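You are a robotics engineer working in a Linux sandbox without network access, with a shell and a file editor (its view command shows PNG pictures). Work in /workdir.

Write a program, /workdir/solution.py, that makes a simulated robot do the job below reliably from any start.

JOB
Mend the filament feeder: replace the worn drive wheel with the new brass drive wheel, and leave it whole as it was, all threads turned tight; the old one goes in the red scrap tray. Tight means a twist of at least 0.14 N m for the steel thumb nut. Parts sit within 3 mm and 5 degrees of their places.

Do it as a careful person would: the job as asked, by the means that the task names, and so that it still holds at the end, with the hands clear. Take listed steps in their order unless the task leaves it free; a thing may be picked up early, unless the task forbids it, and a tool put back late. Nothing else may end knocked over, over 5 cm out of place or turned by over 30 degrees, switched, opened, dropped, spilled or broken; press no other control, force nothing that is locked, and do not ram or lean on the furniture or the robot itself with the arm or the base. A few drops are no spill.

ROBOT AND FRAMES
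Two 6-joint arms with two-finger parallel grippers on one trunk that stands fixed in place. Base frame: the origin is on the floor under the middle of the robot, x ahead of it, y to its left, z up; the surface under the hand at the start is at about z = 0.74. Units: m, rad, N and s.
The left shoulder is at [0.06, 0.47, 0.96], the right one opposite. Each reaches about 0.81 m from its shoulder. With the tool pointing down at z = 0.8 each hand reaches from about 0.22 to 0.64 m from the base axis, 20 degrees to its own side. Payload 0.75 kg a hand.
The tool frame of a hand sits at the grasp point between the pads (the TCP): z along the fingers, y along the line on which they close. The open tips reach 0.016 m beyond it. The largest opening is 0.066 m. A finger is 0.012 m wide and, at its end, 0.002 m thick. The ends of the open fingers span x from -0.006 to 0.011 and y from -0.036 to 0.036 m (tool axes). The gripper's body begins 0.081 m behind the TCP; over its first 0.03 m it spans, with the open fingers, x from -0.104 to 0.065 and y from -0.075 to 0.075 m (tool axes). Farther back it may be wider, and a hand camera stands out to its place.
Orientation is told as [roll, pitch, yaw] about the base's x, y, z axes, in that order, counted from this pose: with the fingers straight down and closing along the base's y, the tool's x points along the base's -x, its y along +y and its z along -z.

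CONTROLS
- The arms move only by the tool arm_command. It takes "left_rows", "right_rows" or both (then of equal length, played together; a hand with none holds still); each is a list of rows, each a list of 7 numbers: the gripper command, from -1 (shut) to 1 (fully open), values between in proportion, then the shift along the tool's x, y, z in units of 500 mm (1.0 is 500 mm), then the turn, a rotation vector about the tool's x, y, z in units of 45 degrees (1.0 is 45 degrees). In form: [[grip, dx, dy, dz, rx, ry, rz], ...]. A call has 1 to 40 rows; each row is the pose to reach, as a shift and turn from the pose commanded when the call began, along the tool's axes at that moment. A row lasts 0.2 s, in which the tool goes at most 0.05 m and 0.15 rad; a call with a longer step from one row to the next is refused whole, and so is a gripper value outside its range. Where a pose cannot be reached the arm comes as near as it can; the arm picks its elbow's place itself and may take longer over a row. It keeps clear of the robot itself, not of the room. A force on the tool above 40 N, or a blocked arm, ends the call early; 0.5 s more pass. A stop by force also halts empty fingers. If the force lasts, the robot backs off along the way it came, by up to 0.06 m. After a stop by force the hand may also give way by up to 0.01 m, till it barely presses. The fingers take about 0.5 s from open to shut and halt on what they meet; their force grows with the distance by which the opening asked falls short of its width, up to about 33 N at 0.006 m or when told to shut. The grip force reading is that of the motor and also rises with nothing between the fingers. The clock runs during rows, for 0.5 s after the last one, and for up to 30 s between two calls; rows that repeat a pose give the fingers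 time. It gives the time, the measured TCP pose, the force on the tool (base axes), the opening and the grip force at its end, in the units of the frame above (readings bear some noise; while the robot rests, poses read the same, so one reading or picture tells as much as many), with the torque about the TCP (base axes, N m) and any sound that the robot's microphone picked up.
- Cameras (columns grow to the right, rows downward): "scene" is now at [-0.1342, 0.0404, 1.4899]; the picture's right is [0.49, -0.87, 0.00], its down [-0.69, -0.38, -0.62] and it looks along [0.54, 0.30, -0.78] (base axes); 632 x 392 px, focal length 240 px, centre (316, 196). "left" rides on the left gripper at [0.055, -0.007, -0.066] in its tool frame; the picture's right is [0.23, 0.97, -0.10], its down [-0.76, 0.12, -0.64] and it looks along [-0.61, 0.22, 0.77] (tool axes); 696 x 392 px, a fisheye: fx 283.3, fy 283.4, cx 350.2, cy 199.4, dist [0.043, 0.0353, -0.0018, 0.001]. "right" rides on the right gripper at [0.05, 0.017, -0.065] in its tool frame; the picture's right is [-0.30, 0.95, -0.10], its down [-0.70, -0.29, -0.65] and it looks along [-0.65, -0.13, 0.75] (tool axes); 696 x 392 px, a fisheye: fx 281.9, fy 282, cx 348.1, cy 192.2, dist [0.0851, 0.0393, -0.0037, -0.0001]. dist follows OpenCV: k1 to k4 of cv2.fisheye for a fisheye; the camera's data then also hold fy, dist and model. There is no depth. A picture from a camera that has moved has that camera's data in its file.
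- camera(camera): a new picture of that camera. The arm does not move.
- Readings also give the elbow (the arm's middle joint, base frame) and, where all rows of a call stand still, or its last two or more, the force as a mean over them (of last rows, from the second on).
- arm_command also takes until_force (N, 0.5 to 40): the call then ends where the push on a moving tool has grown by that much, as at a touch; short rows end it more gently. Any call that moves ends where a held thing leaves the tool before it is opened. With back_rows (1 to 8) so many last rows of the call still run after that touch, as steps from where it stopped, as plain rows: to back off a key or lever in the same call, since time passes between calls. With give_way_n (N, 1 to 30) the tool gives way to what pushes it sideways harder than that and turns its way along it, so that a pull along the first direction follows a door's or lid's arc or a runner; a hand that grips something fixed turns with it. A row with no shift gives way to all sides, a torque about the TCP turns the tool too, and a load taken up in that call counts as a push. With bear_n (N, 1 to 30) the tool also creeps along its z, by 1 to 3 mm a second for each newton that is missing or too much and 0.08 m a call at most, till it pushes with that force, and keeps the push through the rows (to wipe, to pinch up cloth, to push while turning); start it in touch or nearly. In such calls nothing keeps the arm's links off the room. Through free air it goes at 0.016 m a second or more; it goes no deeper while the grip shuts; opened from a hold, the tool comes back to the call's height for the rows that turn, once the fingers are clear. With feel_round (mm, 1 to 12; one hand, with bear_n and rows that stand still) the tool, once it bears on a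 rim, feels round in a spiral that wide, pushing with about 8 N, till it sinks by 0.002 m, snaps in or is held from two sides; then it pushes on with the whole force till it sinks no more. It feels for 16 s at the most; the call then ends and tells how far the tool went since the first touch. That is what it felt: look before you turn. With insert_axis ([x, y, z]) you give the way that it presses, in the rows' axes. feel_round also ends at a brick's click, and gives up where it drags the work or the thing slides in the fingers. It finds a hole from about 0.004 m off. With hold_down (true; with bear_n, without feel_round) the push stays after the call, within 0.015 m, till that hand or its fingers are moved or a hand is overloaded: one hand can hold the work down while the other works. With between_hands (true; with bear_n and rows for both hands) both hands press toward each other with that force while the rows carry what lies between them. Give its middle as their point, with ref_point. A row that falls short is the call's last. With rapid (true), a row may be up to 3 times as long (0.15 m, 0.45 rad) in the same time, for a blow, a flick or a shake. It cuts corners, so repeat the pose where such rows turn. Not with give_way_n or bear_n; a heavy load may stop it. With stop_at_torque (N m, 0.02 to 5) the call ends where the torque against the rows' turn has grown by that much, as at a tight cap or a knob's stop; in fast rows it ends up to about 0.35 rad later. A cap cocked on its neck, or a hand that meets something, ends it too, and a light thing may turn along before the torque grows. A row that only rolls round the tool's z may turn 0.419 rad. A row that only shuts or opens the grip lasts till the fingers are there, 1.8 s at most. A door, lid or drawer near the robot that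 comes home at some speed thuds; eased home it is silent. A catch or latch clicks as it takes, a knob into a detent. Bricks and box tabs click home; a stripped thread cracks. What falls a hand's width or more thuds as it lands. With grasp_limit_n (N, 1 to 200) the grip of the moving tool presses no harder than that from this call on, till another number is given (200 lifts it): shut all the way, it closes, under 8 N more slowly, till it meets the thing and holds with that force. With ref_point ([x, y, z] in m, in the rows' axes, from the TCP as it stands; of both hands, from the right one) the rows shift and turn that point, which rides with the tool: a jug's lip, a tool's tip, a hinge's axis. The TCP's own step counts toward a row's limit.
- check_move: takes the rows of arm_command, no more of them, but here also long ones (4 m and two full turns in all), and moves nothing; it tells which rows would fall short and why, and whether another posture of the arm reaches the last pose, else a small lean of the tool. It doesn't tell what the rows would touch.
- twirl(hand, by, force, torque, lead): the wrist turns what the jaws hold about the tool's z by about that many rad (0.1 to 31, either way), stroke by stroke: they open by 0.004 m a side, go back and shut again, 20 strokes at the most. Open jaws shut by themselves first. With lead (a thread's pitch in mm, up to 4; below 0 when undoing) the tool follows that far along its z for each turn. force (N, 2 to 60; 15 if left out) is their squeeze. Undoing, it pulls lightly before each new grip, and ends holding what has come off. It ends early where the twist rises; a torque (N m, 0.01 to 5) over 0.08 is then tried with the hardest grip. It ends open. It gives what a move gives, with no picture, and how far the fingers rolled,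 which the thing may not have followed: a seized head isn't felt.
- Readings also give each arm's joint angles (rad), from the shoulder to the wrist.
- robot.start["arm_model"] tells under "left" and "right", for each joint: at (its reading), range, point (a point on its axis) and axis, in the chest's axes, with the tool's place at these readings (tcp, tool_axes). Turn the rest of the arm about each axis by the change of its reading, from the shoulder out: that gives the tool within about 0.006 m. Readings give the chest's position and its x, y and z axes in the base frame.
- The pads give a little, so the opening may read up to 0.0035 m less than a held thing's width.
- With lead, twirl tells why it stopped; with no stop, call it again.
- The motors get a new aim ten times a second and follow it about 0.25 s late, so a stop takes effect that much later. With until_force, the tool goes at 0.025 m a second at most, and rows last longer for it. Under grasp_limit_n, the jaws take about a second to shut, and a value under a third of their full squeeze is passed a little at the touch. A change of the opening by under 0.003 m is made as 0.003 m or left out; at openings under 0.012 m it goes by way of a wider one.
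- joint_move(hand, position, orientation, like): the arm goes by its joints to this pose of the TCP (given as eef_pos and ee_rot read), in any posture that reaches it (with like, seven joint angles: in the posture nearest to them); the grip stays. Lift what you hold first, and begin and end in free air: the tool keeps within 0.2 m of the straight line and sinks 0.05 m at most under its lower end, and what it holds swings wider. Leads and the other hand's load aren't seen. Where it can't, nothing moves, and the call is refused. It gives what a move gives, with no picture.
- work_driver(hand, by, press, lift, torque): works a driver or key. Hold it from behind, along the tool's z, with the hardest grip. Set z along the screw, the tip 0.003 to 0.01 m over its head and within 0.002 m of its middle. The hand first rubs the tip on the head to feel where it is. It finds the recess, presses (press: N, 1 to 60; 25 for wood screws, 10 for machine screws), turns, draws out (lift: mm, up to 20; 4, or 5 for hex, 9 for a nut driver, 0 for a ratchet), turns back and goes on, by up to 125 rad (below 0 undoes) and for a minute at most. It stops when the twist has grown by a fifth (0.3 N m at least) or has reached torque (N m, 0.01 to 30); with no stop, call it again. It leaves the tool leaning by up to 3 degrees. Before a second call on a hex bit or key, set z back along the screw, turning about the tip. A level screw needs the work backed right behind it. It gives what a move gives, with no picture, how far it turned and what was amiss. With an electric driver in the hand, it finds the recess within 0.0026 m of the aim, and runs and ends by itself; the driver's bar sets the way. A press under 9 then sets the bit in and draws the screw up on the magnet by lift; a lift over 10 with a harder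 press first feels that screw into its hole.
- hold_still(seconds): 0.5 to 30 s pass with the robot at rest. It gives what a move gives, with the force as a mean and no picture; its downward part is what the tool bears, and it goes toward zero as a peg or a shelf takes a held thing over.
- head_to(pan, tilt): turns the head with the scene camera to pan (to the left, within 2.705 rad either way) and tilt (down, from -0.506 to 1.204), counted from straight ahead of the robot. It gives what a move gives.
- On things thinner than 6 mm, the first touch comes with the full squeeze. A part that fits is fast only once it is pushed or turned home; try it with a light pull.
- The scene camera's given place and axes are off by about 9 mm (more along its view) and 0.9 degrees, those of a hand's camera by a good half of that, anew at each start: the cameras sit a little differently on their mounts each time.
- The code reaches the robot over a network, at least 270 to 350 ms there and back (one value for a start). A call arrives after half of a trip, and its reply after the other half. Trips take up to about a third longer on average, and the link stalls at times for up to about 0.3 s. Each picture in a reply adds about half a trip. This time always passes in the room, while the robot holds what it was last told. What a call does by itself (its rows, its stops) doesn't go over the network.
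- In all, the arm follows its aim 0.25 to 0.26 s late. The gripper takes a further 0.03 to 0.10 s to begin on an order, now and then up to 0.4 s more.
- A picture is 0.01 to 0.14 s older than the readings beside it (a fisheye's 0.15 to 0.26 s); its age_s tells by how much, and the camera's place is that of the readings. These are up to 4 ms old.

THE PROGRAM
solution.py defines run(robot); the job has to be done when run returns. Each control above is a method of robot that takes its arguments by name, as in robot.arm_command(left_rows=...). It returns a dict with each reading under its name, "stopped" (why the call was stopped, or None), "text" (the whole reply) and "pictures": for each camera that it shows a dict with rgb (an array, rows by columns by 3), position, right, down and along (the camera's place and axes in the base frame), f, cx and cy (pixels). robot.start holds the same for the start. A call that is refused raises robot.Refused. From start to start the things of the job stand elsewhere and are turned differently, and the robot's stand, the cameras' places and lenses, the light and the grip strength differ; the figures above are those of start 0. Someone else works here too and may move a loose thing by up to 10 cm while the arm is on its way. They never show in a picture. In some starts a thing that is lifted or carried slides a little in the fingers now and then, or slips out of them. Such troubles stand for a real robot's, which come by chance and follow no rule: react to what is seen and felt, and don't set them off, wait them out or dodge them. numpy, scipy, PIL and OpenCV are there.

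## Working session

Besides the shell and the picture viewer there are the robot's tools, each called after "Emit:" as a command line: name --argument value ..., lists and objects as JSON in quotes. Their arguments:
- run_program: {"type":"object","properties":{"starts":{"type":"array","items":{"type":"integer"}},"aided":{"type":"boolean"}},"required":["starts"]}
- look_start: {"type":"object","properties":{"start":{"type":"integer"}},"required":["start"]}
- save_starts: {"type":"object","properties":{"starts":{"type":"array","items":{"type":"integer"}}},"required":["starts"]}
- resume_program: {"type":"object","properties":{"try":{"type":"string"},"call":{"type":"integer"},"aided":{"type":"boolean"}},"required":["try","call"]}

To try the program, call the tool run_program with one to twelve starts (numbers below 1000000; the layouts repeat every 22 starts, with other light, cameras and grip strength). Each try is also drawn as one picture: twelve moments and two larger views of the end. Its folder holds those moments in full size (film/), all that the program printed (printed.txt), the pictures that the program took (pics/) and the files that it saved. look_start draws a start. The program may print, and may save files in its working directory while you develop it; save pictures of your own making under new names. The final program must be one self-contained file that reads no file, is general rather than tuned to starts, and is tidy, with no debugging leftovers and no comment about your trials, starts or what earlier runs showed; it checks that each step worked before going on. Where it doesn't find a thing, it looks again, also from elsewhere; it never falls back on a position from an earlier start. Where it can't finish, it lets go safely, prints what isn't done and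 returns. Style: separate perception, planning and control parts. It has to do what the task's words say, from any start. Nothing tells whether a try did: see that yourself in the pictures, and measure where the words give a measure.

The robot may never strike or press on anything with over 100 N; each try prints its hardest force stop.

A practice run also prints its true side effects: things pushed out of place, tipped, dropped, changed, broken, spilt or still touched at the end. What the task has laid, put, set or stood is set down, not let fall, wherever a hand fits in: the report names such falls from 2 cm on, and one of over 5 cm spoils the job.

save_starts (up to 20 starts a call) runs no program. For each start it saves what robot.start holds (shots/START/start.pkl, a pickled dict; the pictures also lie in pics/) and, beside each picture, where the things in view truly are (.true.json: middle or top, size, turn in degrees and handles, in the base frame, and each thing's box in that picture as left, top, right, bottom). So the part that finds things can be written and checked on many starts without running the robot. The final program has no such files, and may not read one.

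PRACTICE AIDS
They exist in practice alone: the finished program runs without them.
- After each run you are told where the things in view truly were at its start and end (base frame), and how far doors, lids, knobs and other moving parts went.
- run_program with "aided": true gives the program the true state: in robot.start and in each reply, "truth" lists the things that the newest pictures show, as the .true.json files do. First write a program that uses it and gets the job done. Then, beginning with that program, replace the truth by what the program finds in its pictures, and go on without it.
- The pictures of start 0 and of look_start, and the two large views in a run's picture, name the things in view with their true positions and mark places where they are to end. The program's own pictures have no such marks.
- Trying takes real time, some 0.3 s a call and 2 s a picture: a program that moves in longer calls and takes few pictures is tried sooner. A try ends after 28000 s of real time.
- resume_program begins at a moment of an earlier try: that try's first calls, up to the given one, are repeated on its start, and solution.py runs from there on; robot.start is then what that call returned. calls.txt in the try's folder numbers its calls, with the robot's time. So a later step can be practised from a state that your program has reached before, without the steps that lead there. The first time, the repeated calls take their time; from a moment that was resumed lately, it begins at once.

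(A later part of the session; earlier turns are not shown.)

Emit:
run_program --starts '[0,1,2,3,4,5,6,7,9,11]'

```text
start 0: the program ran to its end; ended at 28 s after 20 calls; force stops 0; side effects: none; picture: runs/004_start0/film.png
truly, at the start (base frame, m): brass drive wheel middle [0.405, 0.305, 0.751], turned -143.0 degrees; white gear middle [0.479, 0.228, 0.824], turned -83.0 degrees; feeder cover middle [0.479, 0.228, 0.837], turned -83.0 degrees; steel thumb nut middle [0.474, 0.275, 0.848], turned 58.0 degrees; steel thumb nut middle [0.485, 0.18, 0.849], turned 144.0 degrees; red hand wheel middle [0.479, 0.228, 0.849], turned -83.0 degrees; worn drive wheel middle [0.479, 0.228, 0.805], turned -83.0 degrees; scrap top [0.434, 0.068, 0.744], turned -68.0 degrees; red scrap tray middle [0.434, 0.068, 0.752], turned -68.0 degrees; leaflet middle [0.658, 0.133, 0.871], turned -88.0 degrees
truly, at the end (base frame, m): brass drive wheel middle [0.405, 0.305, 0.751], turned -143.0 degrees; white gear middle [0.479, 0.228, 0.824], turned -83.0 degrees; feeder cover middle [0.479, 0.228, 0.837], turned -83.0 degrees; steel thumb nut middle [0.485, 0.18, 0.849], turned 144.0 degrees; red hand wheel middle [0.479, 0.228, 0.849], turned -83.0 degrees; worn drive wheel middle [0.479, 0.228, 0.805], turned -83.0 degrees; scrap top [0.434, 0.068, 0.744], turned -68.0 degrees; red scrap tray middle [0.434, 0.068, 0.752], turned -68.0 degrees; leaflet middle [0.658, 0.133, 0.871], turned -88.0 degrees
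right t 2.8 cmd [ 0.36 -0.33  1.02] err [-0.4 -0.5 -1.7] rot [ 0.57  0.29 -0.23] F [4.9, 3.1, 0.9] T [-0.07, 0.04, -0.07] gap 0.066 None []
right t 4.6 cmd [ 0.38 -0.25  0.92] err [-2.5 -2.2  2. ] rot [ 0.86 -0.28  0.09] F [-4.8, -2.5, -0.2] T [0.05, -0.09, 0.05] gap 0.066 None []
right t 6.5 cmd [ 0.38 -0.25  0.92] err [-2.5 -2.1  2. ] rot [ 0.86 -0.28  0.09] F [-4.5, -2.8, -0.7] T [0.03, -0.09, 0.03] gap 0.066 None []
right t 9.0 cmd [ 0.38 -0.25  0.92] err [-2.5 -2.1  2. ] rot [ 0.86 -0.28  0.09] F [-2.7, -2.1, 0.1] T [0.04, -0.09, 0.03] gap 0.043 None []
right t 11.6 cmd [ 0.38 -0.25  0.92] err [-2.5 -2.1  2. ] rot [ 0.86 -0.28  0.09] F [-4.2, -2.3, 0.0] T [0.03, -0.03, 0.04] gap 0.0201 None []
right t 14.5 cmd [ 0.38 -0.25  0.92] err [-2.5 -2.1  2. ] rot [ 0.86 -0.28  0.09] F [-4.7, -2.7, 0.8] T [0.04, -0.06, 0.05] gap 0.0 None []
left t 16.8 cmd [0.36 0.33 1.02] err [1.1 0.9 3.8] rot [ 0.11 -0.4  -0.29] F [-0.1, 0.4, 1.9] T [-0.02, 0.06, -0.07] gap 0.066 None []
left t 18.4 cmd [0.38 0.36 0.92] err [-1.5 -0.2  0.3] rot [ 0.54 -0.29 -0.2 ] F [-4.4, 0.1, -0.8] T [0.04, -0.05, 0.04] gap 0.066 None []
left t 20.3 cmd [0.38 0.36 0.92] err [-1.6 -0.3  0.2] rot [ 0.54 -0.29 -0.2 ] F [-4.7, 0.2, -0.2] T [0.06, -0.01, 0.06] gap 0.066 None []
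left t 22.8 cmd [0.38 0.36 0.92] err [-1.7 -0.7 -0.1] rot [ 0.48 -0.17 -0.18] F [-4.1, 1.6, -0.4] T [0.05, -0.03, 0.01] gap 0.043 None []
left t 25.3 cmd [0.38 0.36 0.92] err [-1.9 -0.9  0. ] rot [ 0.38 -0.06 -0.14] F [-5.0, 1.2, -1.1] T [0.04, -0.11, 0.02] gap 0.0201 None []
left t 27.8 cmd [0.38 0.36 0.92] err [-1.9  0.  -0.4] rot [ 0.32  0.06 -0.23] F [-4.7, 1.1, -0.9] T [0.03, -0.09, 0.0] gap 0.0 None []

start 1: the program ran to its end; ended at 27 s after 20 calls; force stops 0; side effects: none; picture: runs/004_start1/film.png
truly, at the start (base frame, m): feeder cover middle [0.502, 0.141, 0.828], turned -88.0 degrees; steel thumb nut middle [0.501, 0.187, 0.839], turned -10.0 degrees; steel thumb nut middle [0.504, 0.095, 0.84], turned -89.0 degrees; red hand wheel middle [0.502, 0.141, 0.84], turned -88.0 degrees; scrap top [0.573, -0.032, 0.739], turned 72.0 degrees; red scrap tray middle [0.573, -0.032, 0.747], turned 72.0 degrees
truly, at the end (base frame, m): brass drive wheel middle [0.582, 0.141, 0.745], turned -105.0 degrees; white gear middle [0.502, 0.141, 0.815], turned -88.0 degrees; feeder cover middle [0.502, 0.141, 0.828], turned -88.0 degrees; steel thumb nut middle [0.501, 0.187, 0.839], turned -10.0 degrees; steel thumb nut middle [0.504, 0.095, 0.84], turned -89.0 degrees; red hand wheel middle [0.502, 0.141, 0.84], turned -88.0 degrees; worn drive wheel middle [0.502, 0.141, 0.797], turned -88.0 degrees; scrap top [0.573, -0.032, 0.739], turned 72.0 degrees; red scrap tray middle [0.573, -0.032, 0.747], turned 72.0 degrees; leaflet middle [0.764, 0.137, 0.875], turned -93.0 degrees
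right t 2.3 cmd [ 0.36 -0.33  1.02] err [2.3 2.7 0.5] rot [0.29 0.69 0.11] F [4.8, 2.7, 0.9] T [-0.06, 0.04, -0.09] gap 0.066 None []
right t 4.1 cmd [ 0.38 -0.25  0.92] err [-0.2 -2.2 -0.8] rot [ 0.65  0.06 -0.06] F [-4.3, -2.2, -1.0] T [0.01, -0.11, 0.03] gap 0.066 None []
right t 5.9 cmd [ 0.38 -0.25  0.92] err [-0.2 -2.2 -0.8] rot [ 0.65  0.06 -0.06] F [-4.4, -3.6, 0.3] T [0.02, -0.08, 0.03] gap 0.066 None []
right t 8.4 cmd [ 0.38 -0.25  0.92] err [-0.2 -1.7 -1. ] rot [ 0.75  0.12 -0.1 ] F [-5.0, -3.7, -0.4] T [-0.02, -0.01, 0.05] gap 0.043 None []
right t 10.9 cmd [ 0.38 -0.25  0.92] err [ 0.2 -1.7 -1.1] rot [ 0.65  0.11 -0.24] F [-5.2, -3.1, -0.2] T [0.1, -0.05, 0.04] gap 0.0199 None []
right t 13.3 cmd [ 0.38 -0.25  0.92] err [ 0.  -1.3 -1. ] rot [ 0.75  0.17 -0.28] F [-2.1, -1.9, 0.7] T [-0.04, 0.04, 0.03] gap 0.0 None []
left t 15.8 cmd [0.36 0.33 1.02] err [-0.9 -2.2  0.5] rot [-0.12  0.57  0.17] F [4.4, -2.3, 1.4] T [0.05, 0.05, 0.09] gap 0.066 None []
left t 17.5 cmd [0.38 0.36 0.92] err [-4.2 -0.7  0.2] rot [-0.27 -0.06 -0.07] F [-4.9, 1.6, -0.2] T [0.05, -0.14, 0.03] gap 0.066 None []
left t 19.3 cmd [0.38 0.36 0.92] err [-4.2 -1.   0.2] rot [-0.54  0.17 -0.2 ] F [-4.8, 0.4, -0.3] T [0.05, -0.06, 0.03] gap 0.066 None []
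left t 21.7 cmd [0.38 0.36 0.92] err [-3.9 -1.1  0.3] rot [-0.54  0.06 -0.15] F [-4.3, 1.6, -0.8] T [-0.06, -0.09, -0.02] gap 0.043 None []
left t 24.2 cmd [0.38 0.36 0.92] err [-4.  -1.1  0.6] rot [-0.48  0.46 -0.11] F [-4.5, 0.6, 0.0] T [0.01, -0.11, 0.04] gap 0.0199 None []
left t 26.7 cmd [0.38 0.36 0.92] err [-3.6 -1.7  0.4] rot [-0.59  0.35 -0.3 ] F [-2.1, 0.6, -0.5] T [0.07, 0.08, 0.02] gap 0.0 None []

start 2: the program ran to its end; ended at 26 s after 20 calls; force stops 0; side effects: none; picture: runs/004_start2/film.png
truly, at the start (base frame, m): brass drive wheel middle [0.32, -0.109, 0.752], turned 174.0 degrees; white gear middle [0.491, 0.149, 0.823], turned -86.0 degrees; feeder cover middle [0.491, 0.149, 0.836], turned -86.0 degrees; steel thumb nut middle [0.488, 0.195, 0.846], turned -86.0 degrees; steel thumb nut middle [0.494, 0.102, 0.847], turned 133.0 degrees; red hand wheel middle [0.491, 0.149, 0.847], turned -86.0 degrees; worn drive wheel middle [0.491, 0.149, 0.804], turned -86.0 degrees; scrap top [0.39, -0.012, 0.745], turned -102.0 degrees; red scrap tray middle [0.39, -0.012, 0.754], turned -102.0 degrees; leaflet middle [0.709, 0.243, 0.864], turned -87.0 degrees
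truly, at the end (base frame, m): brass drive wheel middle [0.32, -0.109, 0.752], turned 174.0 degrees; white gear middle [0.491, 0.149, 0.823], turned -86.0 degrees; feeder cover middle [0.491, 0.149, 0.836], turned -86.0 degrees; steel thumb nut middle [0.488, 0.195, 0.846], turned -86.0 degrees; steel thumb nut middle [0.494, 0.102, 0.847], turned 133.0 degrees; red hand wheel middle [0.491, 0.149, 0.847], turned -86.0 degrees; worn drive wheel middle [0.491, 0.149, 0.804], turned -86.0 degrees; scrap top [0.39, -0.012, 0.745], turned -102.0 degrees; red scrap tray middle [0.39, -0.012, 0.754], turned -102.0 degrees; leaflet middle [0.709, 0.243, 0.864], turned -87.0 degrees
right t 2.1 cmd [ 0.36 -0.33  1.02] err [-3.7 -0.8 -4.7] rot [ 0.4   0.4  -0.23] F [4.9, 2.9, 0.8] T [-0.07, 0.05, -0.09] gap 0.066 None []
right t 3.9 cmd [ 0.38 -0.25  0.92] err [-0.3 -0.3  0.1] rot [ 0.54 -0.34  0.32] F [-4.5, -3.3, -0.4] T [0.04, -0.05, 0.09] gap 0.066 None []
right t 5.7 cmd [ 0.38 -0.25  0.92] err [-0.3 -0.3  0.1] rot [ 0.54 -0.34  0.32] F [-4.6, -2.5, 0.1] T [0.0, -0.06, 0.06] gap 0.066 None []
right t 8.1 cmd [ 0.38 -0.25  0.92] err [-1.1  0.7 -0.2] rot [0.7  0.23 0.03] F [-5.0, -2.7, -0.5] T [0.07, -0.08, 0.07] gap 0.043 None []
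right t 10.6 cmd [ 0.38 -0.25  0.92] err [-1.1  0.4 -0.2] rot [0.54 0.23 0.2 ] F [-4.6, -2.7, -1.0] T [0.07, -0.03, -0.05] gap 0.02 None []
right t 13.0 cmd [ 0.38 -0.25  0.92] err [-0.1  0.7 -0.7] rot [ 0.59 -0.06  0.19] F [-2.8, -2.6, -0.2] T [0.0, 0.06, 0.02] gap 0.0 None []
left t 15.2 cmd [0.36 0.33 1.02] err [ 3.  -0.3 -4.2] rot [-0.23 -0.    0.06] F [3.4, -3.1, 1.6] T [0.04, 0.01, 0.03] gap 0.066 None []
left t 16.9 cmd [0.38 0.36 0.92] err [-0.2  0.1 -0.6] rot [-0.22 -0.23 -0.15] F [-4.4, 0.2, -0.5] T [0.07, -0.09, 0.01] gap 0.066 None []
left t 18.6 cmd [0.38 0.36 0.92] err [-0.2  0.1 -0.6] rot [-0.22 -0.23 -0.15] F [-4.8, 0.9, 0.0] T [0.02, -0.08, 0.01] gap 0.066 None []
left t 21.1 cmd [0.38 0.36 0.92] err [-0.1 -0.7 -0.9] rot [-0.48 -0.11 -0.11] F [-2.5, 0.3, 0.0] T [0.01, -0.05, 0.03] gap 0.043 None []
left t 23.5 cmd [0.38 0.36 0.92] err [-0.3 -0.7 -1.2] rot [-0.48 -0.06 -0.22] F [-4.3, 1.6, -0.3] T [-0.03, -0.05, 0.07] gap 0.02 None []
left t 25.9 cmd [0.38 0.36 0.92] err [ 0.3 -0.8 -1.4] rot [-0.49 -0.23 -0.34] F [-2.9, 0.4, 0.4] T [0.03, 0.06, 0.03] gap 0.0 None []

start 3: the program ran to its end; ended at 28 s after 20 calls; force stops 0; side effects: none; picture: runs/004_start3/film.png
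truly, at the start (base frame, m): brass drive wheel middle [0.562, -0.002, 0.751], turned -23.0 degrees; white gear middle [0.509, 0.107, 0.82], turned -95.0 degrees; feeder cover middle [0.509, 0.107, 0.832], turned -95.0 degrees; steel thumb nut middle [0.513, 0.152, 0.843], turned -95.0 degrees; steel thumb nut middle [0.506, 0.061, 0.843], turned 171.0 degrees; red hand wheel middle [0.509, 0.107, 0.844], turned -95.0 degrees; worn drive wheel middle [0.509, 0.107, 0.802], turned -95.0 degrees; scrap top [0.37, -0.046, 0.744], turned 14.0 degrees; red scrap tray middle [0.37, -0.046, 0.752], turned 14.0 degrees; leaflet middle [0.721, 0.072, 0.873], turned -99.0 degrees
truly, at the end (base frame, m): brass drive wheel middle [0.562, -0.002, 0.751], turned -23.0 degrees; white gear middle [0.509, 0.107, 0.82], turned -95.0 degrees; feeder cover middle [0.509, 0.107, 0.832], turned -95.0 degrees; steel thumb nut middle [0.513, 0.152, 0.843], turned -95.0 degrees; steel thumb nut middle [0.506, 0.061, 0.843], turned 171.0 degrees; red hand wheel middle [0.509, 0.107, 0.844], turned -95.0 degrees; worn drive wheel middle [0.509, 0.107, 0.802], turned -95.0 degrees; scrap top [0.37, -0.046, 0.744], turned 14.0 degrees; red scrap tray middle [0.37, -0.046, 0.752], turned 14.0 degrees
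right t 2.1 cmd [ 0.36 -0.33  1.02] err [ 0.8  3.  -1.6] rot [0.4  0.4  0.11] F [5.1, 1.8, -0.3] T [-0.06, 0.01, -0.01] gap 0.0659 None []
right t 4.0 cmd [ 0.38 -0.25  0.92] err [-0.8 -0.1  2.7] rot [ 0.43 -0.11  0.24] F [-4.3, -3.1, -0.1] T [0.01, -0.08, 0.03] gap 0.0659 None []
right t 5.9 cmd [ 0.38 -0.25  0.92] err [-0.8 -0.1  2.8] rot [ 0.43 -0.11  0.13] F [-5.2, -2.9, -0.6] T [0.02, -0.09, 0.07] gap 0.0659 None []
right t 8.5 cmd [ 0.38 -0.25  0.92] err [-1.4  0.7  3.2] rot [0.54 0.   0.09] F [-3.8, -2.4, -0.5] T [0.0, -0.08, -0.02] gap 0.043 None []
right t 11.1 cmd [ 0.38 -0.25  0.92] err [-1.4  0.7  3.1] rot [0.54 0.12 0.09] F [-3.5, -2.8, -0.3] T [0.08, -0.07, 0.0] gap 0.02 None []
right t 13.7 cmd [ 0.38 -0.25  0.92] err [-1.5  0.7  2.9] rot [0.54 0.12 0.09] F [-3.9, -3.0, -1.0] T [0.08, -0.06, 0.03] gap 0.0 None []
left t 15.8 cmd [0.36 0.33 1.02] err [ 0.3 -3.2 -1.1] rot [-0.12  0.52  0.12] F [4.4, -2.8, 1.0] T [0.02, 0.03, 0.03] gap 0.0659 None []
left t 17.5 cmd [0.38 0.36 0.92] err [-5.9 -0.6 -1.3] rot [-0.43  0.17 -0.01] F [-3.9, 0.9, -0.3] T [0.03, -0.11, 0.02] gap 0.0659 None []
left t 19.4 cmd [0.38 0.36 0.92] err [-6.  -0.6 -1.1] rot [-0.43  0.23 -0.01] F [-4.8, 1.9, -0.9] T [0.03, -0.07, 0.0] gap 0.0659 None []
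left t 21.9 cmd [0.38 0.36 0.92] err [-5.5 -0.7 -1.3] rot [-0.48  0.17  0.01] F [-5.0, 1.0, 0.4] T [0.07, 0.06, -0.02] gap 0.043 None []
left t 24.5 cmd [0.38 0.36 0.92] err [-5.7  0.  -1.3] rot [-0.27  0.17 -0.13] F [-4.6, 2.6, -0.1] T [-0.02, -0.08, -0.03] gap 0.02 None []
left t 27.0 cmd [0.38 0.36 0.92] err [-5.5 -0.7 -1. ] rot [-0.48  0.23 -0.11] F [-4.9, 1.4, 0.3] T [0.03, -0.09, 0.04] gap 0.0 None []

start 4: the program ran to its end; ended at 28 s after 20 calls; force stops 0; side effects: none; picture: runs/004_start4/film.png
truly, at the start (base frame, m): brass drive wheel middle [0.349, 0.005, 0.744], turned -87.0 degrees; feeder cover middle [0.489, 0.171, 0.829], turned -86.0 degrees; steel thumb nut middle [0.486, 0.218, 0.84], turned -86.0 degrees; steel thumb nut middle [0.492, 0.123, 0.84], turned 60.0 degrees; red hand wheel middle [0.489, 0.171, 0.841], turned -86.0 degrees; scrap top [0.49, -0.04, 0.737], turned -101.0 degrees; red scrap tray middle [0.49, -0.04, 0.746], turned -101.0 degrees; leaflet middle [0.674, 0.253, 0.862], turned -82.0 degrees
truly, at the end (base frame, m): brass drive wheel middle [0.349, 0.005, 0.744], turned -87.0 degrees; feeder cover middle [0.489, 0.171, 0.829], turned -86.0 degrees; steel thumb nut middle [0.486, 0.218, 0.84], turned -86.0 degrees; steel thumb nut middle [0.492, 0.123, 0.84], turned 60.0 degrees; red hand wheel middle [0.489, 0.171, 0.841], turned -86.0 degrees; worn drive wheel middle [0.489, 0.171, 0.797], turned -86.0 degrees; scrap top [0.49, -0.04, 0.737], turned -101.0 degrees; red scrap tray middle [0.49, -0.04, 0.746], turned -101.0 degrees; leaflet middle [0.674, 0.253, 0.862], turned -82.0 degrees
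right t 2.3 cmd [ 0.36 -0.33  1.02] err [ 0.1  0.9 -3.1] rot [ 0.57  0.52 -0.12] F [3.6, 2.2, 1.1] T [-0.08, 0.05, -0.03] gap 0.0659 None []
right t 4.2 cmd [ 0.38 -0.25  0.92] err [-0.8 -0.5  0.8] rot [ 0.65 -0.17  0.34] F [-5.1, -3.4, -0.7] T [0.01, -0.1, 0.06] gap 0.0659 None []
right t 6.0 cmd [ 0.38 -0.25  0.92] err [-0.4 -0.3  0.6] rot [ 0.7  -0.05  0.38] F [-5.1, -2.9, -0.1] T [0.03, -0.1, 0.07] gap 0.0659 None []
right t 8.6 cmd [ 0.38 -0.25  0.92] err [-1.   0.4  0.8] rot [0.86 0.06 0.14] F [-3.6, -1.6, 0.4] T [-0.01, 0.02, 0.08] gap 0.0429 None []
right t 11.3 cmd [ 0.38 -0.25  0.92] err [-1.   0.1  0.6] rot [ 0.59 -0.05  0.3 ] F [-4.0, -1.5, 0.1] T [0.05, 0.03, 0.02] gap 0.02 None []
right t 14.0 cmd [ 0.38 -0.25  0.92] err [-1.4  0.9  0.8] rot [0.86 0.06 0.2 ] F [-3.7, -2.5, 0.5] T [-0.01, 0.02, 0.06] gap 0.0 None []
left t 16.2 cmd [0.36 0.33 1.02] err [-0.2 -1.4 -0.6] rot [ 0.11  0.17 -0.  ] F [4.3, -3.8, 1.1] T [0.03, 0.09, 0.08] gap 0.0659 None []
left t 17.9 cmd [0.38 0.36 0.92] err [-1.6 -1.5 -0.1] rot [-0.32 -0.17  0.  ] F [-5.1, 1.1, -2.0] T [0.04, -0.04, 0.03] gap 0.0659 None []
left t 19.8 cmd [0.38 0.36 0.92] err [-1.6 -1.6 -0.1] rot [-0.27 -0.06 -0.02] F [-5.9, 0.9, -0.4] T [0.03, -0.05, 0.05] gap 0.0659 None []
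left t 22.4 cmd [0.38 0.36 0.92] err [-2.  -1.4  0.3] rot [-0.16  0.06 -0.06] F [-6.2, 0.8, -1.0] T [-0.03, -0.07, 0.06] gap 0.0429 None []
left t 25.1 cmd [0.38 0.36 0.92] err [-1.4 -1.4 -0.3] rot [-0.11  0.23 -0.08] F [-5.0, 1.3, -0.5] T [-0.05, -0.07, 0.02] gap 0.02 None []
left t 27.7 cmd [0.38 0.36 0.92] err [-1.1 -2.  -0.4] rot [-0.38  0.12 -0.15] F [-2.4, 0.4, -0.5] T [0.05, 0.04, 0.0] gap 0.0 None []

start 5: the program ran to its end; ended at 28 s after 20 calls; force stops 0; side effects: none; picture: runs/004_start5/film.png
truly, at the start (base frame, m): brass drive wheel middle [0.609, 0.045, 0.754], turned 58.0 degrees; white gear middle [0.569, 0.221, 0.826], turned -84.0 degrees; feeder cover middle [0.569, 0.221, 0.839], turned -84.0 degrees; steel thumb nut middle [0.565, 0.268, 0.85], turned 52.0 degrees; steel thumb nut middle [0.574, 0.173, 0.851], turned -35.0 degrees; red hand wheel middle [0.569, 0.221, 0.851], turned -84.0 degrees; worn drive wheel middle [0.569, 0.221, 0.807], turned -84.0 degrees; scrap top [0.426, 0.185, 0.747], turned -51.0 degrees; red scrap tray middle [0.426, 0.185, 0.755], turned -51.0 degrees
truly, at the end (base frame, m): brass drive wheel middle [0.609, 0.045, 0.754], turned 58.0 degrees; white gear middle [0.569, 0.221, 0.826], turned -84.0 degrees; feeder cover middle [0.569, 0.221, 0.839], turned -84.0 degrees; steel thumb nut middle [0.565, 0.268, 0.85], turned 52.0 degrees; steel thumb nut middle [0.574, 0.173, 0.851], turned -35.0 degrees; red hand wheel middle [0.569, 0.221, 0.851], turned -84.0 degrees; worn drive wheel middle [0.569, 0.221, 0.807], turned -84.0 degrees; scrap top [0.426, 0.185, 0.747], turned -51.0 degrees; red scrap tray middle [0.426, 0.185, 0.755], turned -51.0 degrees
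right t 2.5 cmd [ 0.36 -0.33  1.02] err [-0.2  0.7 -1.6] rot [0.4  0.23 0.06] F [3.1, 2.1, 1.6] T [-0.07, 0.03, -0.06] gap 0.066 None []
right t 4.4 cmd [ 0.38 -0.25  0.92] err [ 1.6 -2.4  1.8] rot [ 0.75 -0.17  0.01] F [-4.1, -2.4, -1.1] T [0.02, -0.12, 0.07] gap 0.066 None []
right t 6.2 cmd [ 0.38 -0.25  0.92] err [ 1.6 -2.4  1.9] rot [ 0.75 -0.17  0.01] F [-4.9, -2.9, -0.4] T [0.03, -0.11, 0.08] gap 0.066 None []
right t 8.9 cmd [ 0.38 -0.25  0.92] err [ 1.5 -2.3  1.9] rot [ 0.75 -0.17  0.01] F [-3.3, -2.4, 0.5] T [-0.04, 0.04, 0.04] gap 0.0429 None []
right t 11.5 cmd [ 0.38 -0.25  0.92] err [ 1.5 -2.1  1.9] rot [ 0.75 -0.17  0.01] F [-3.7, -2.2, -0.3] T [0.0, 0.04, 0.01] gap 0.0201 None []
right t 14.1 cmd [ 0.38 -0.25  0.92] err [ 1.4 -2.   1.9] rot [ 0.86 -0.17 -0.03] F [-4.1, -3.2, 0.1] T [-0.01, 0.01, 0.04] gap 0.0 None []
left t 16.3 cmd [0.36 0.33 1.02] err [-0.5 -2.  -2.3] rot [-0.11  0.4   0.11] F [4.7, -2.6, 2.3] T [0.04, 0.07, 0.04] gap 0.066 None []
left t 17.9 cmd [0.38 0.36 0.92] err [-2.5 -1.6  1.4] rot [-0.27 -0.06 -0.13] F [-4.8, 1.1, -1.6] T [0.02, -0.06, 0.06] gap 0.066 None []
left t 19.8 cmd [0.38 0.36 0.92] err [-2.5 -1.6  1.5] rot [-0.27 -0.06 -0.13] F [-5.0, 0.3, -0.5] T [-0.01, -0.05, 0.04] gap 0.066 None []
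left t 22.3 cmd [0.38 0.36 0.92] err [-2.5 -1.6  1.5] rot [-0.27 -0.06 -0.13] F [-5.4, 1.0, 0.4] T [-0.01, 0.03, 0.06] gap 0.0429 None []
left t 24.9 cmd [0.38 0.36 0.92] err [-2.5 -1.5  1.5] rot [-0.27 -0.06 -0.13] F [-4.1, 0.5, 0.2] T [-0.01, 0.01, 0.07] gap 0.0201 None []
left t 27.5 cmd [0.38 0.36 0.92] err [-2.5 -1.5  1.1] rot [-0.27  0.06 -0.07] F [-5.3, 1.0, -0.3] T [0.01, 0.01, 0.01] gap 0.0 None []

start 6: the program ran to its end; ended at 28 s after 20 calls; force stops 0; side effects: none; picture: runs/004_start6/film.png
truly, at the start (base frame, m): brass drive wheel middle [0.435, 0.005, 0.743], turned -95.0 degrees; white gear middle [0.496, 0.095, 0.811], turned -85.0 degrees; feeder cover middle [0.496, 0.095, 0.823], turned -85.0 degrees; steel thumb nut middle [0.492, 0.139, 0.834], turned 127.0 degrees; steel thumb nut middle [0.501, 0.05, 0.833], turned -85.0 degrees; red hand wheel middle [0.496, 0.095, 0.834], turned -85.0 degrees; worn drive wheel middle [0.496, 0.095, 0.793], turned -85.0 degrees; scrap top [0.409, -0.256, 0.736], turned 69.0 degrees; red scrap tray middle [0.409, -0.256, 0.745], turned 69.0 degrees
truly, at the end (base frame, m): brass drive wheel middle [0.435, 0.005, 0.743], turned -95.0 degrees; white gear middle [0.496, 0.095, 0.811], turned -85.0 degrees; feeder cover middle [0.496, 0.095, 0.823], turned -85.0 degrees; steel thumb nut middle [0.492, 0.139, 0.834], turned 127.0 degrees; steel thumb nut middle [0.501, 0.05, 0.833], turned -85.0 degrees; red hand wheel middle [0.496, 0.095, 0.834], turned -85.0 degrees; worn drive wheel middle [0.496, 0.095, 0.793], turned -85.0 degrees; scrap top [0.409, -0.256, 0.736], turned 69.0 degrees; red scrap tray middle [0.409, -0.256, 0.745], turned 69.0 degrees;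 leaflet middle [0.75, 0.14, 0.871], turned -81.0 degrees
right t 1.7 cmd [ 0.36 -0.33  1.02] err [ 0.3  3.6 -2.2] rot [0.11 0.23 0.11] F [4.3, 2.2, 0.2] T [-0.01, -0.03, -0.06] gap 0.066 None []
right t 3.6 cmd [ 0.38 -0.25  0.92] err [-1.1 -1.8  0.2] rot [ 0.27 -0.23  0.02] F [-4.5, -2.6, -0.8] T [0.01, -0.08, 0.09] gap 0.066 None []
right t 5.5 cmd [ 0.38 -0.25  0.92] err [-0.9 -1.6  0.2] rot [ 0.27 -0.17  0.02] F [-4.6, -2.8, -0.7] T [0.04, -0.07, 0.04] gap 0.066 None []
right t 8.1 cmd [ 0.38 -0.25  0.92] err [-0.9 -1.6  0.2] rot [ 0.27 -0.17  0.02] F [-2.8, -2.7, 0.6] T [-0.01, 0.0, 0.07] gap 0.043 None []
right t 10.7 cmd [ 0.38 -0.25  0.92] err [-0.9 -1.6  0.2] rot [ 0.27 -0.17  0.02] F [-2.7, -2.3, 0.5] T [0.01, -0.01, 0.05] gap 0.02 None []
right t 13.4 cmd [ 0.38 -0.25  0.92] err [-0.9 -1.6  0.2] rot [ 0.27 -0.17  0.02] F [-3.6, -1.0, -0.6] T [-0.04, 0.03, 0.03] gap 0.0 None []
left t 16.0 cmd [0.36 0.33 1.02] err [ 0.8 -0.4 -1.6] rot [-0.29  0.57  0.12] F [4.4, -2.5, 1.4] T [0.07, 0.04, 0.05] gap 0.066 None []
left t 17.7 cmd [0.38 0.36 0.92] err [-2.2 -1.5 -1.6] rot [-0.38 -0.17  0.25] F [-4.1, 0.6, -1.1] T [0.02, -0.08, 0.05] gap 0.066 None []
left t 19.6 cmd [0.38 0.36 0.92] err [-2.2 -1.5 -1.6] rot [-0.38 -0.17  0.25] F [-4.3, 1.1, -0.5] T [0.03, -0.02, 0.05] gap 0.066 None []
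left t 22.2 cmd [0.38 0.36 0.92] err [-1.8 -1.6 -1.7] rot [-0.27  0.17  0.21] F [-4.3, 0.8, 0.0] T [0.01, -0.08, 0.07] gap 0.043 None []
left t 24.8 cmd [0.38 0.36 0.92] err [-1.5 -1.8 -2. ] rot [-0.54  0.17  0.08] F [-2.8, -0.1, 0.5] T [0.08, 0.01, 0.07] gap 0.02 None []
left t 27.4 cmd [0.38 0.36 0.92] err [-1.5 -1.7 -2. ] rot [-0.54  0.06  0.08] F [-1.6, 0.6, 0.6] T [-0.05, 0.06, 0.03] gap 0.0 None []

start 7: the program ran to its end; ended at 26 s after 20 calls; force stops 0; side effects: none; picture: runs/004_start7/film.png
truly, at the start (base frame, m): brass drive wheel middle [0.541, -0.205, 0.76], turned 65.0 degrees; feeder cover middle [0.486, 0.078, 0.841], turned -83.0 degrees; steel thumb nut middle [0.481, 0.123, 0.853], turned 47.0 degrees; steel thumb nut middle [0.492, 0.033, 0.853], turned 83.0 degrees; red hand wheel middle [0.486, 0.078, 0.853], turned -83.0 degrees; scrap top [0.381, -0.047, 0.754], turned 46.0 degrees; red scrap tray middle [0.381, -0.047, 0.762], turned 46.0 degrees; leaflet middle [0.65, 0.085, 0.881], turned -83.0 degrees
truly, at the end (base frame, m): brass drive wheel middle [0.541, -0.205, 0.76], turned 65.0 degrees; white gear middle [0.486, 0.078, 0.829], turned -83.0 degrees; feeder cover middle [0.486, 0.078, 0.841], turned -83.0 degrees; steel thumb nut middle [0.481, 0.123, 0.853], turned 47.0 degrees; steel thumb nut middle [0.492, 0.033, 0.853], turned 83.0 degrees; red hand wheel middle [0.486, 0.078, 0.853], turned -83.0 degrees; worn drive wheel middle [0.486, 0.078, 0.811], turned -83.0 degrees; scrap top [0.381, -0.047, 0.754], turned 46.0 degrees; red scrap tray middle [0.381, -0.047, 0.762], turned 46.0 degrees; leaflet middle [0.65, 0.085, 0.881], turned -83.0 degrees
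right t 1.9 cmd [ 0.36 -0.33  1.02] err [ 0.5  0.9 -1.6] rot [ 0.52  0.52 -0.  ] F [5.0, 2.8, 2.1] T [-0.06, 0.06, -0.08] gap 0.066 None []
right t 3.6 cmd [ 0.38 -0.25  0.92] err [-1.9 -1.8  0.6] rot [0.27 0.06 0.02] F [-5.4, -3.4, -0.8] T [-0.04, -0.08, 0.04] gap 0.066 None []
right t 5.4 cmd [ 0.38 -0.25  0.92] err [-2.  -1.5  0.6] rot [ 0.38  0.06 -0.02] F [-4.5, -2.7, -0.6] T [-0.05, -0.01, 0.05] gap 0.066 None []
right t 7.8 cmd [ 0.38 -0.25  0.92] err [-2.  -1.5  0.4] rot [ 0.38  0.17 -0.02] F [-5.0, -2.9, -0.4] T [0.0, -0.07, 0.01] gap 0.043 None []
right t 10.3 cmd [ 0.38 -0.25  0.92] err [-2.  -1.5  0.2] rot [ 0.38  0.17 -0.02] F [-4.6, -2.7, -0.7] T [-0.02, -0.06, 0.04] gap 0.02 None []
right t 12.7 cmd [ 0.38 -0.25  0.92] err [-2.2 -1.6  0.5] rot [ 0.27  0.23 -0.04] F [-4.9, -3.6, -0.2] T [0.0, -0.07, 0.03] gap 0.0 None []
left t 15.1 cmd [0.36 0.33 1.02] err [ 2.  -2.9 -2.2] rot [-0.4   0.63  0.  ] F [4.7, -2.7, 1.1] T [0.06, 0.06, 0.06] gap 0.066 None []
left t 16.7 cmd [0.38 0.36 0.92] err [-2.2 -1.3  0.1] rot [-0.48  0.23 -0.11] F [-4.2, 1.1, -0.1] T [0.02, -0.08, 0.1] gap 0.066 None []
left t 18.5 cmd [0.38 0.36 0.92] err [-2.2 -1.4  0. ] rot [-0.48  0.23 -0.11] F [-4.0, 0.8, -0.5] T [0.04, -0.07, 0.03] gap 0.066 None []
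left t 20.9 cmd [0.38 0.36 0.92] err [-2.3 -1.8  0.1] rot [-0.59  0.23 -0.18] F [-3.3, 0.6, -0.6] T [0.08, 0.03, 0.05] gap 0.043 None []
left t 23.3 cmd [0.38 0.36 0.92] err [-2.3 -1.7  0.1] rot [-0.75  0.23 -0.24] F [-3.0, -0.1, -0.7] T [0.08, 0.01, 0.02] gap 0.02 None []
left t 25.7 cmd [0.38 0.36 0.92] err [-1.9 -1.8  0.6] rot [-0.75  0.23 -0.24] F [-3.8, 1.0, -0.7] T [-0.08, -0.04, 0.01] gap 0.0 None []

start 9: the program ran to its end; ended at 28 s after 20 calls; force stops 0; side effects: none; picture: runs/004_start9/film.png
truly, at the start (base frame, m): brass drive wheel middle [0.43, 0.181, 0.744], turned -87.0 degrees; feeder cover middle [0.516, 0.094, 0.825], turned -89.0 degrees; steel thumb nut middle [0.515, 0.139, 0.835], turned -89.0 degrees; steel thumb nut middle [0.517, 0.049, 0.836], turned 89.0 degrees; red hand wheel middle [0.516, 0.094, 0.836], turned -89.0 degrees; scrap top [0.477, -0.214, 0.738], turned 51.0 degrees; red scrap tray middle [0.477, -0.214, 0.746], turned 51.0 degrees; leaflet middle [0.716, 0.051, 0.861], turned -100.0 degrees
truly, at the end (base frame, m): brass drive wheel middle [0.43, 0.181, 0.744], turned -87.0 degrees; white gear middle [0.516, 0.094, 0.813], turned -89.0 degrees; feeder cover middle [0.516, 0.094, 0.825], turned -89.0 degrees; steel thumb nut middle [0.515, 0.139, 0.835], turned -89.0 degrees; steel thumb nut middle [0.517, 0.049, 0.836], turned 89.0 degrees; red hand wheel middle [0.516, 0.094, 0.836], turned -89.0 degrees; worn drive wheel middle [0.516, 0.094, 0.795], turned -89.0 degrees; scrap top [0.477, -0.214, 0.738], turned 51.0 degrees; red scrap tray middle [0.477, -0.214, 0.746], turned 51.0 degrees
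right t 2.3 cmd [ 0.36 -0.33  1.02] err [ 0.4  1.2 -0.1] rot [ 0.4   0.17 -0.12] F [4.1, 2.7, 1.1] T [-0.02, -0.06, -0.05] gap 0.066 None []
right t 4.1 cmd [ 0.38 -0.25  0.92] err [-0.9 -1.3  0.3] rot [ 0.65 -0.06  0.11] F [-4.6, -2.9, 0.2] T [0.01, -0.1, 0.07] gap 0.066 None []
right t 5.9 cmd [ 0.38 -0.25  0.92] err [-0.9 -1.3  0.3] rot [ 0.65 -0.06  0.11] F [-5.6, -2.6, -1.0] T [0.03, -0.11, 0.07] gap 0.066 None []
right t 8.5 cmd [ 0.38 -0.25  0.92] err [-0.7 -1.2  0.6] rot [ 0.65 -0.06  0.17] F [-5.6, -2.9, -0.7] T [0.08, -0.1, 0.05] gap 0.043 None []
right t 11.2 cmd [ 0.38 -0.25  0.92] err [-0.8 -1.2  0.6] rot [0.65 0.06 0.16] F [-3.4, -3.4, -0.6] T [0.06, -0.07, 0.08] gap 0.02 None []
right t 13.8 cmd [ 0.38 -0.25  0.92] err [-0.7 -1.3  1. ] rot [0.59 0.06 0.18] F [-4.7, -3.4, -1.6] T [0.03, -0.09, 0.05] gap 0.0 None []
left t 15.9 cmd [0.36 0.33 1.02] err [ 1.3 -3.1 -0.7] rot [ 0.11  0.4  -0.11] F [3.9, -2.1, 1.5] T [0.0, 0.04, 0.04] gap 0.066 None []
left t 17.6 cmd [0.38 0.36 0.92] err [-4.9 -1.5 -0.6] rot [-0.22 -0.11 -0.09] F [-5.0, 1.1, -1.1] T [0.05, -0.08, 0.05] gap 0.066 None []
left t 19.4 cmd [0.38 0.36 0.92] err [-4.9 -1.5 -0.7] rot [-0.22 -0.11 -0.09] F [-5.3, 1.1, -0.2] T [0.04, -0.06, 0.03] gap 0.066 None []
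left t 22.0 cmd [0.38 0.36 0.92] err [-4.7 -1.5 -0.9] rot [-0.11 -0.06 -0.19] F [-5.0, 0.6, 0.3] T [-0.01, -0.01, 0.02] gap 0.043 None []
left t 24.6 cmd [0.38 0.36 0.92] err [-4.5 -1.6 -0.6] rot [-0.22 -0.17 -0.09] F [-5.0, 1.1, -0.5] T [-0.03, -0.07, 0.0] gap 0.02 None []
left t 27.2 cmd [0.38 0.36 0.92] err [-4.4 -1.6 -0.9] rot [-0.11 -0.06 -0.13] F [-4.7, 1.5, -0.8] T [-0.02, -0.04, 0.02] gap 0.0 None []

start 11: the program ran to its end; ended at 31 s after 20 calls; force stops 0; side effects: none; picture: runs/004_start11/film.png
truly, at the start (base frame, m): brass drive wheel middle [0.373, -0.005, 0.745], turned 67.0 degrees; white gear middle [0.523, 0.136, 0.818], turned -90.0 degrees; feeder cover middle [0.523, 0.136, 0.831], turned -90.0 degrees; steel thumb nut middle [0.524, 0.183, 0.842], turned -90.0 degrees; steel thumb nut middle [0.523, 0.088, 0.842], turned 2.0 degrees; red hand wheel middle [0.523, 0.136, 0.843], turned -90.0 degrees; worn drive wheel middle [0.523, 0.136, 0.799], turned -90.0 degrees; scrap top [0.442, -0.11, 0.738], turned -152.0 degrees; red scrap tray middle [0.442, -0.11, 0.747], turned -152.0 degrees
truly, at the end (base frame, m): brass drive wheel middle [0.373, -0.005, 0.745], turned 67.0 degrees; white gear middle [0.523, 0.136, 0.818], turned -90.0 degrees; feeder cover middle [0.523, 0.136, 0.831], turned -90.0 degrees; steel thumb nut middle [0.524, 0.183, 0.842], turned -90.0 degrees; steel thumb nut middle [0.523, 0.088, 0.842], turned 2.0 degrees; red hand wheel middle [0.523, 0.136, 0.843], turned -90.0 degrees; worn drive wheel middle [0.523, 0.136, 0.799], turned -90.0 degrees; scrap top [0.442, -0.11, 0.738], turned -152.0 degrees; red scrap tray middle [0.442, -0.11, 0.747], turned -152.0 degrees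; leaflet middle [0.716, 0.2, 0.877], turned -94.0 degrees
right t 2.5 cmd [ 0.36 -0.33  1.02] err [-0.8  3.1 -4.1] rot [ 0.69  0.46 -0.29] F [4.3, 3.0, 1.5] T [-0.1, 0.04, -0.06] gap 0.066 None []
right t 4.5 cmd [ 0.38 -0.25  0.92] err [-1.3 -2.8  1.8] rot [ 0.48  0.12 -0.06] F [-4.6, -3.9, -0.3] T [0.0, -0.1, 0.06] gap 0.066 None []
right t 6.4 cmd [ 0.38 -0.25  0.92] err [-1.2 -2.7  1.8] rot [ 0.48  0.12 -0.06] F [-5.6, -2.9, -1.0] T [0.05, -0.1, 0.04] gap 0.066 None []
right t 9.1 cmd [ 0.38 -0.25  0.92] err [-1.3 -2.   1.6] rot [ 0.65  0.12 -0.12] F [-2.1, -0.9, 0.7] T [-0.05, 0.08, 0.01] gap 0.043 None []
right t 11.7 cmd [ 0.38 -0.25  0.92] err [-1.3 -2.   1.6] rot [ 0.65  0.12 -0.12] F [-2.4, -2.7, 0.3] T [0.05, 0.01, 0.05] gap 0.02 None []
right t 14.4 cmd [ 0.38 -0.25  0.92] err [-1.3 -2.   1.6] rot [ 0.65  0.12 -0.12] F [-3.2, -2.2, -0.3] T [0.04, -0.04, 0.0] gap 0.0 None []
left t 18.4 cmd [0.36 0.33 1.02] err [-4.7  6.6 -6.8] rot [ 1.09  0.4  -0.12] F [-3.3, 2.2, -1.6] T [-0.04, 0.05, -0.08] gap 0.066 None []
left t 20.2 cmd [0.38 0.36 0.92] err [-2.8  4.2 -3.8] rot [1.4  0.18 0.  ] F [-4.5, 0.7, -0.2] T [0.06, -0.04, 0.02] gap 0.066 None []
left t 22.1 cmd [0.38 0.36 0.92] err [-2.7  4.1 -3.7] rot [1.4  0.18 0.  ] F [-5.2, 0.6, 0.2] T [0.02, -0.07, 0.05] gap 0.066 None []
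left t 24.9 cmd [0.38 0.36 0.92] err [-2.7  4.1 -3.7] rot [1.4  0.18 0.  ] F [-5.0, 0.1, -0.2] T [0.02, 0.01, 0.02] gap 0.043 None []
left t 27.7 cmd [0.38 0.36 0.92] err [-2.7  4.1 -3.7] rot [1.4  0.18 0.  ] F [-3.6, 0.7, 0.8] T [0.06, -0.01, 0.03] gap 0.02 None []
left t 30.4 cmd [0.38 0.36 0.92] err [-2.7  4.1 -3.7] rot [1.4  0.18 0.  ] F [-4.4, 1.0, -0.6] T [0.05, -0.01, 0.02] gap 0.0 None []
```

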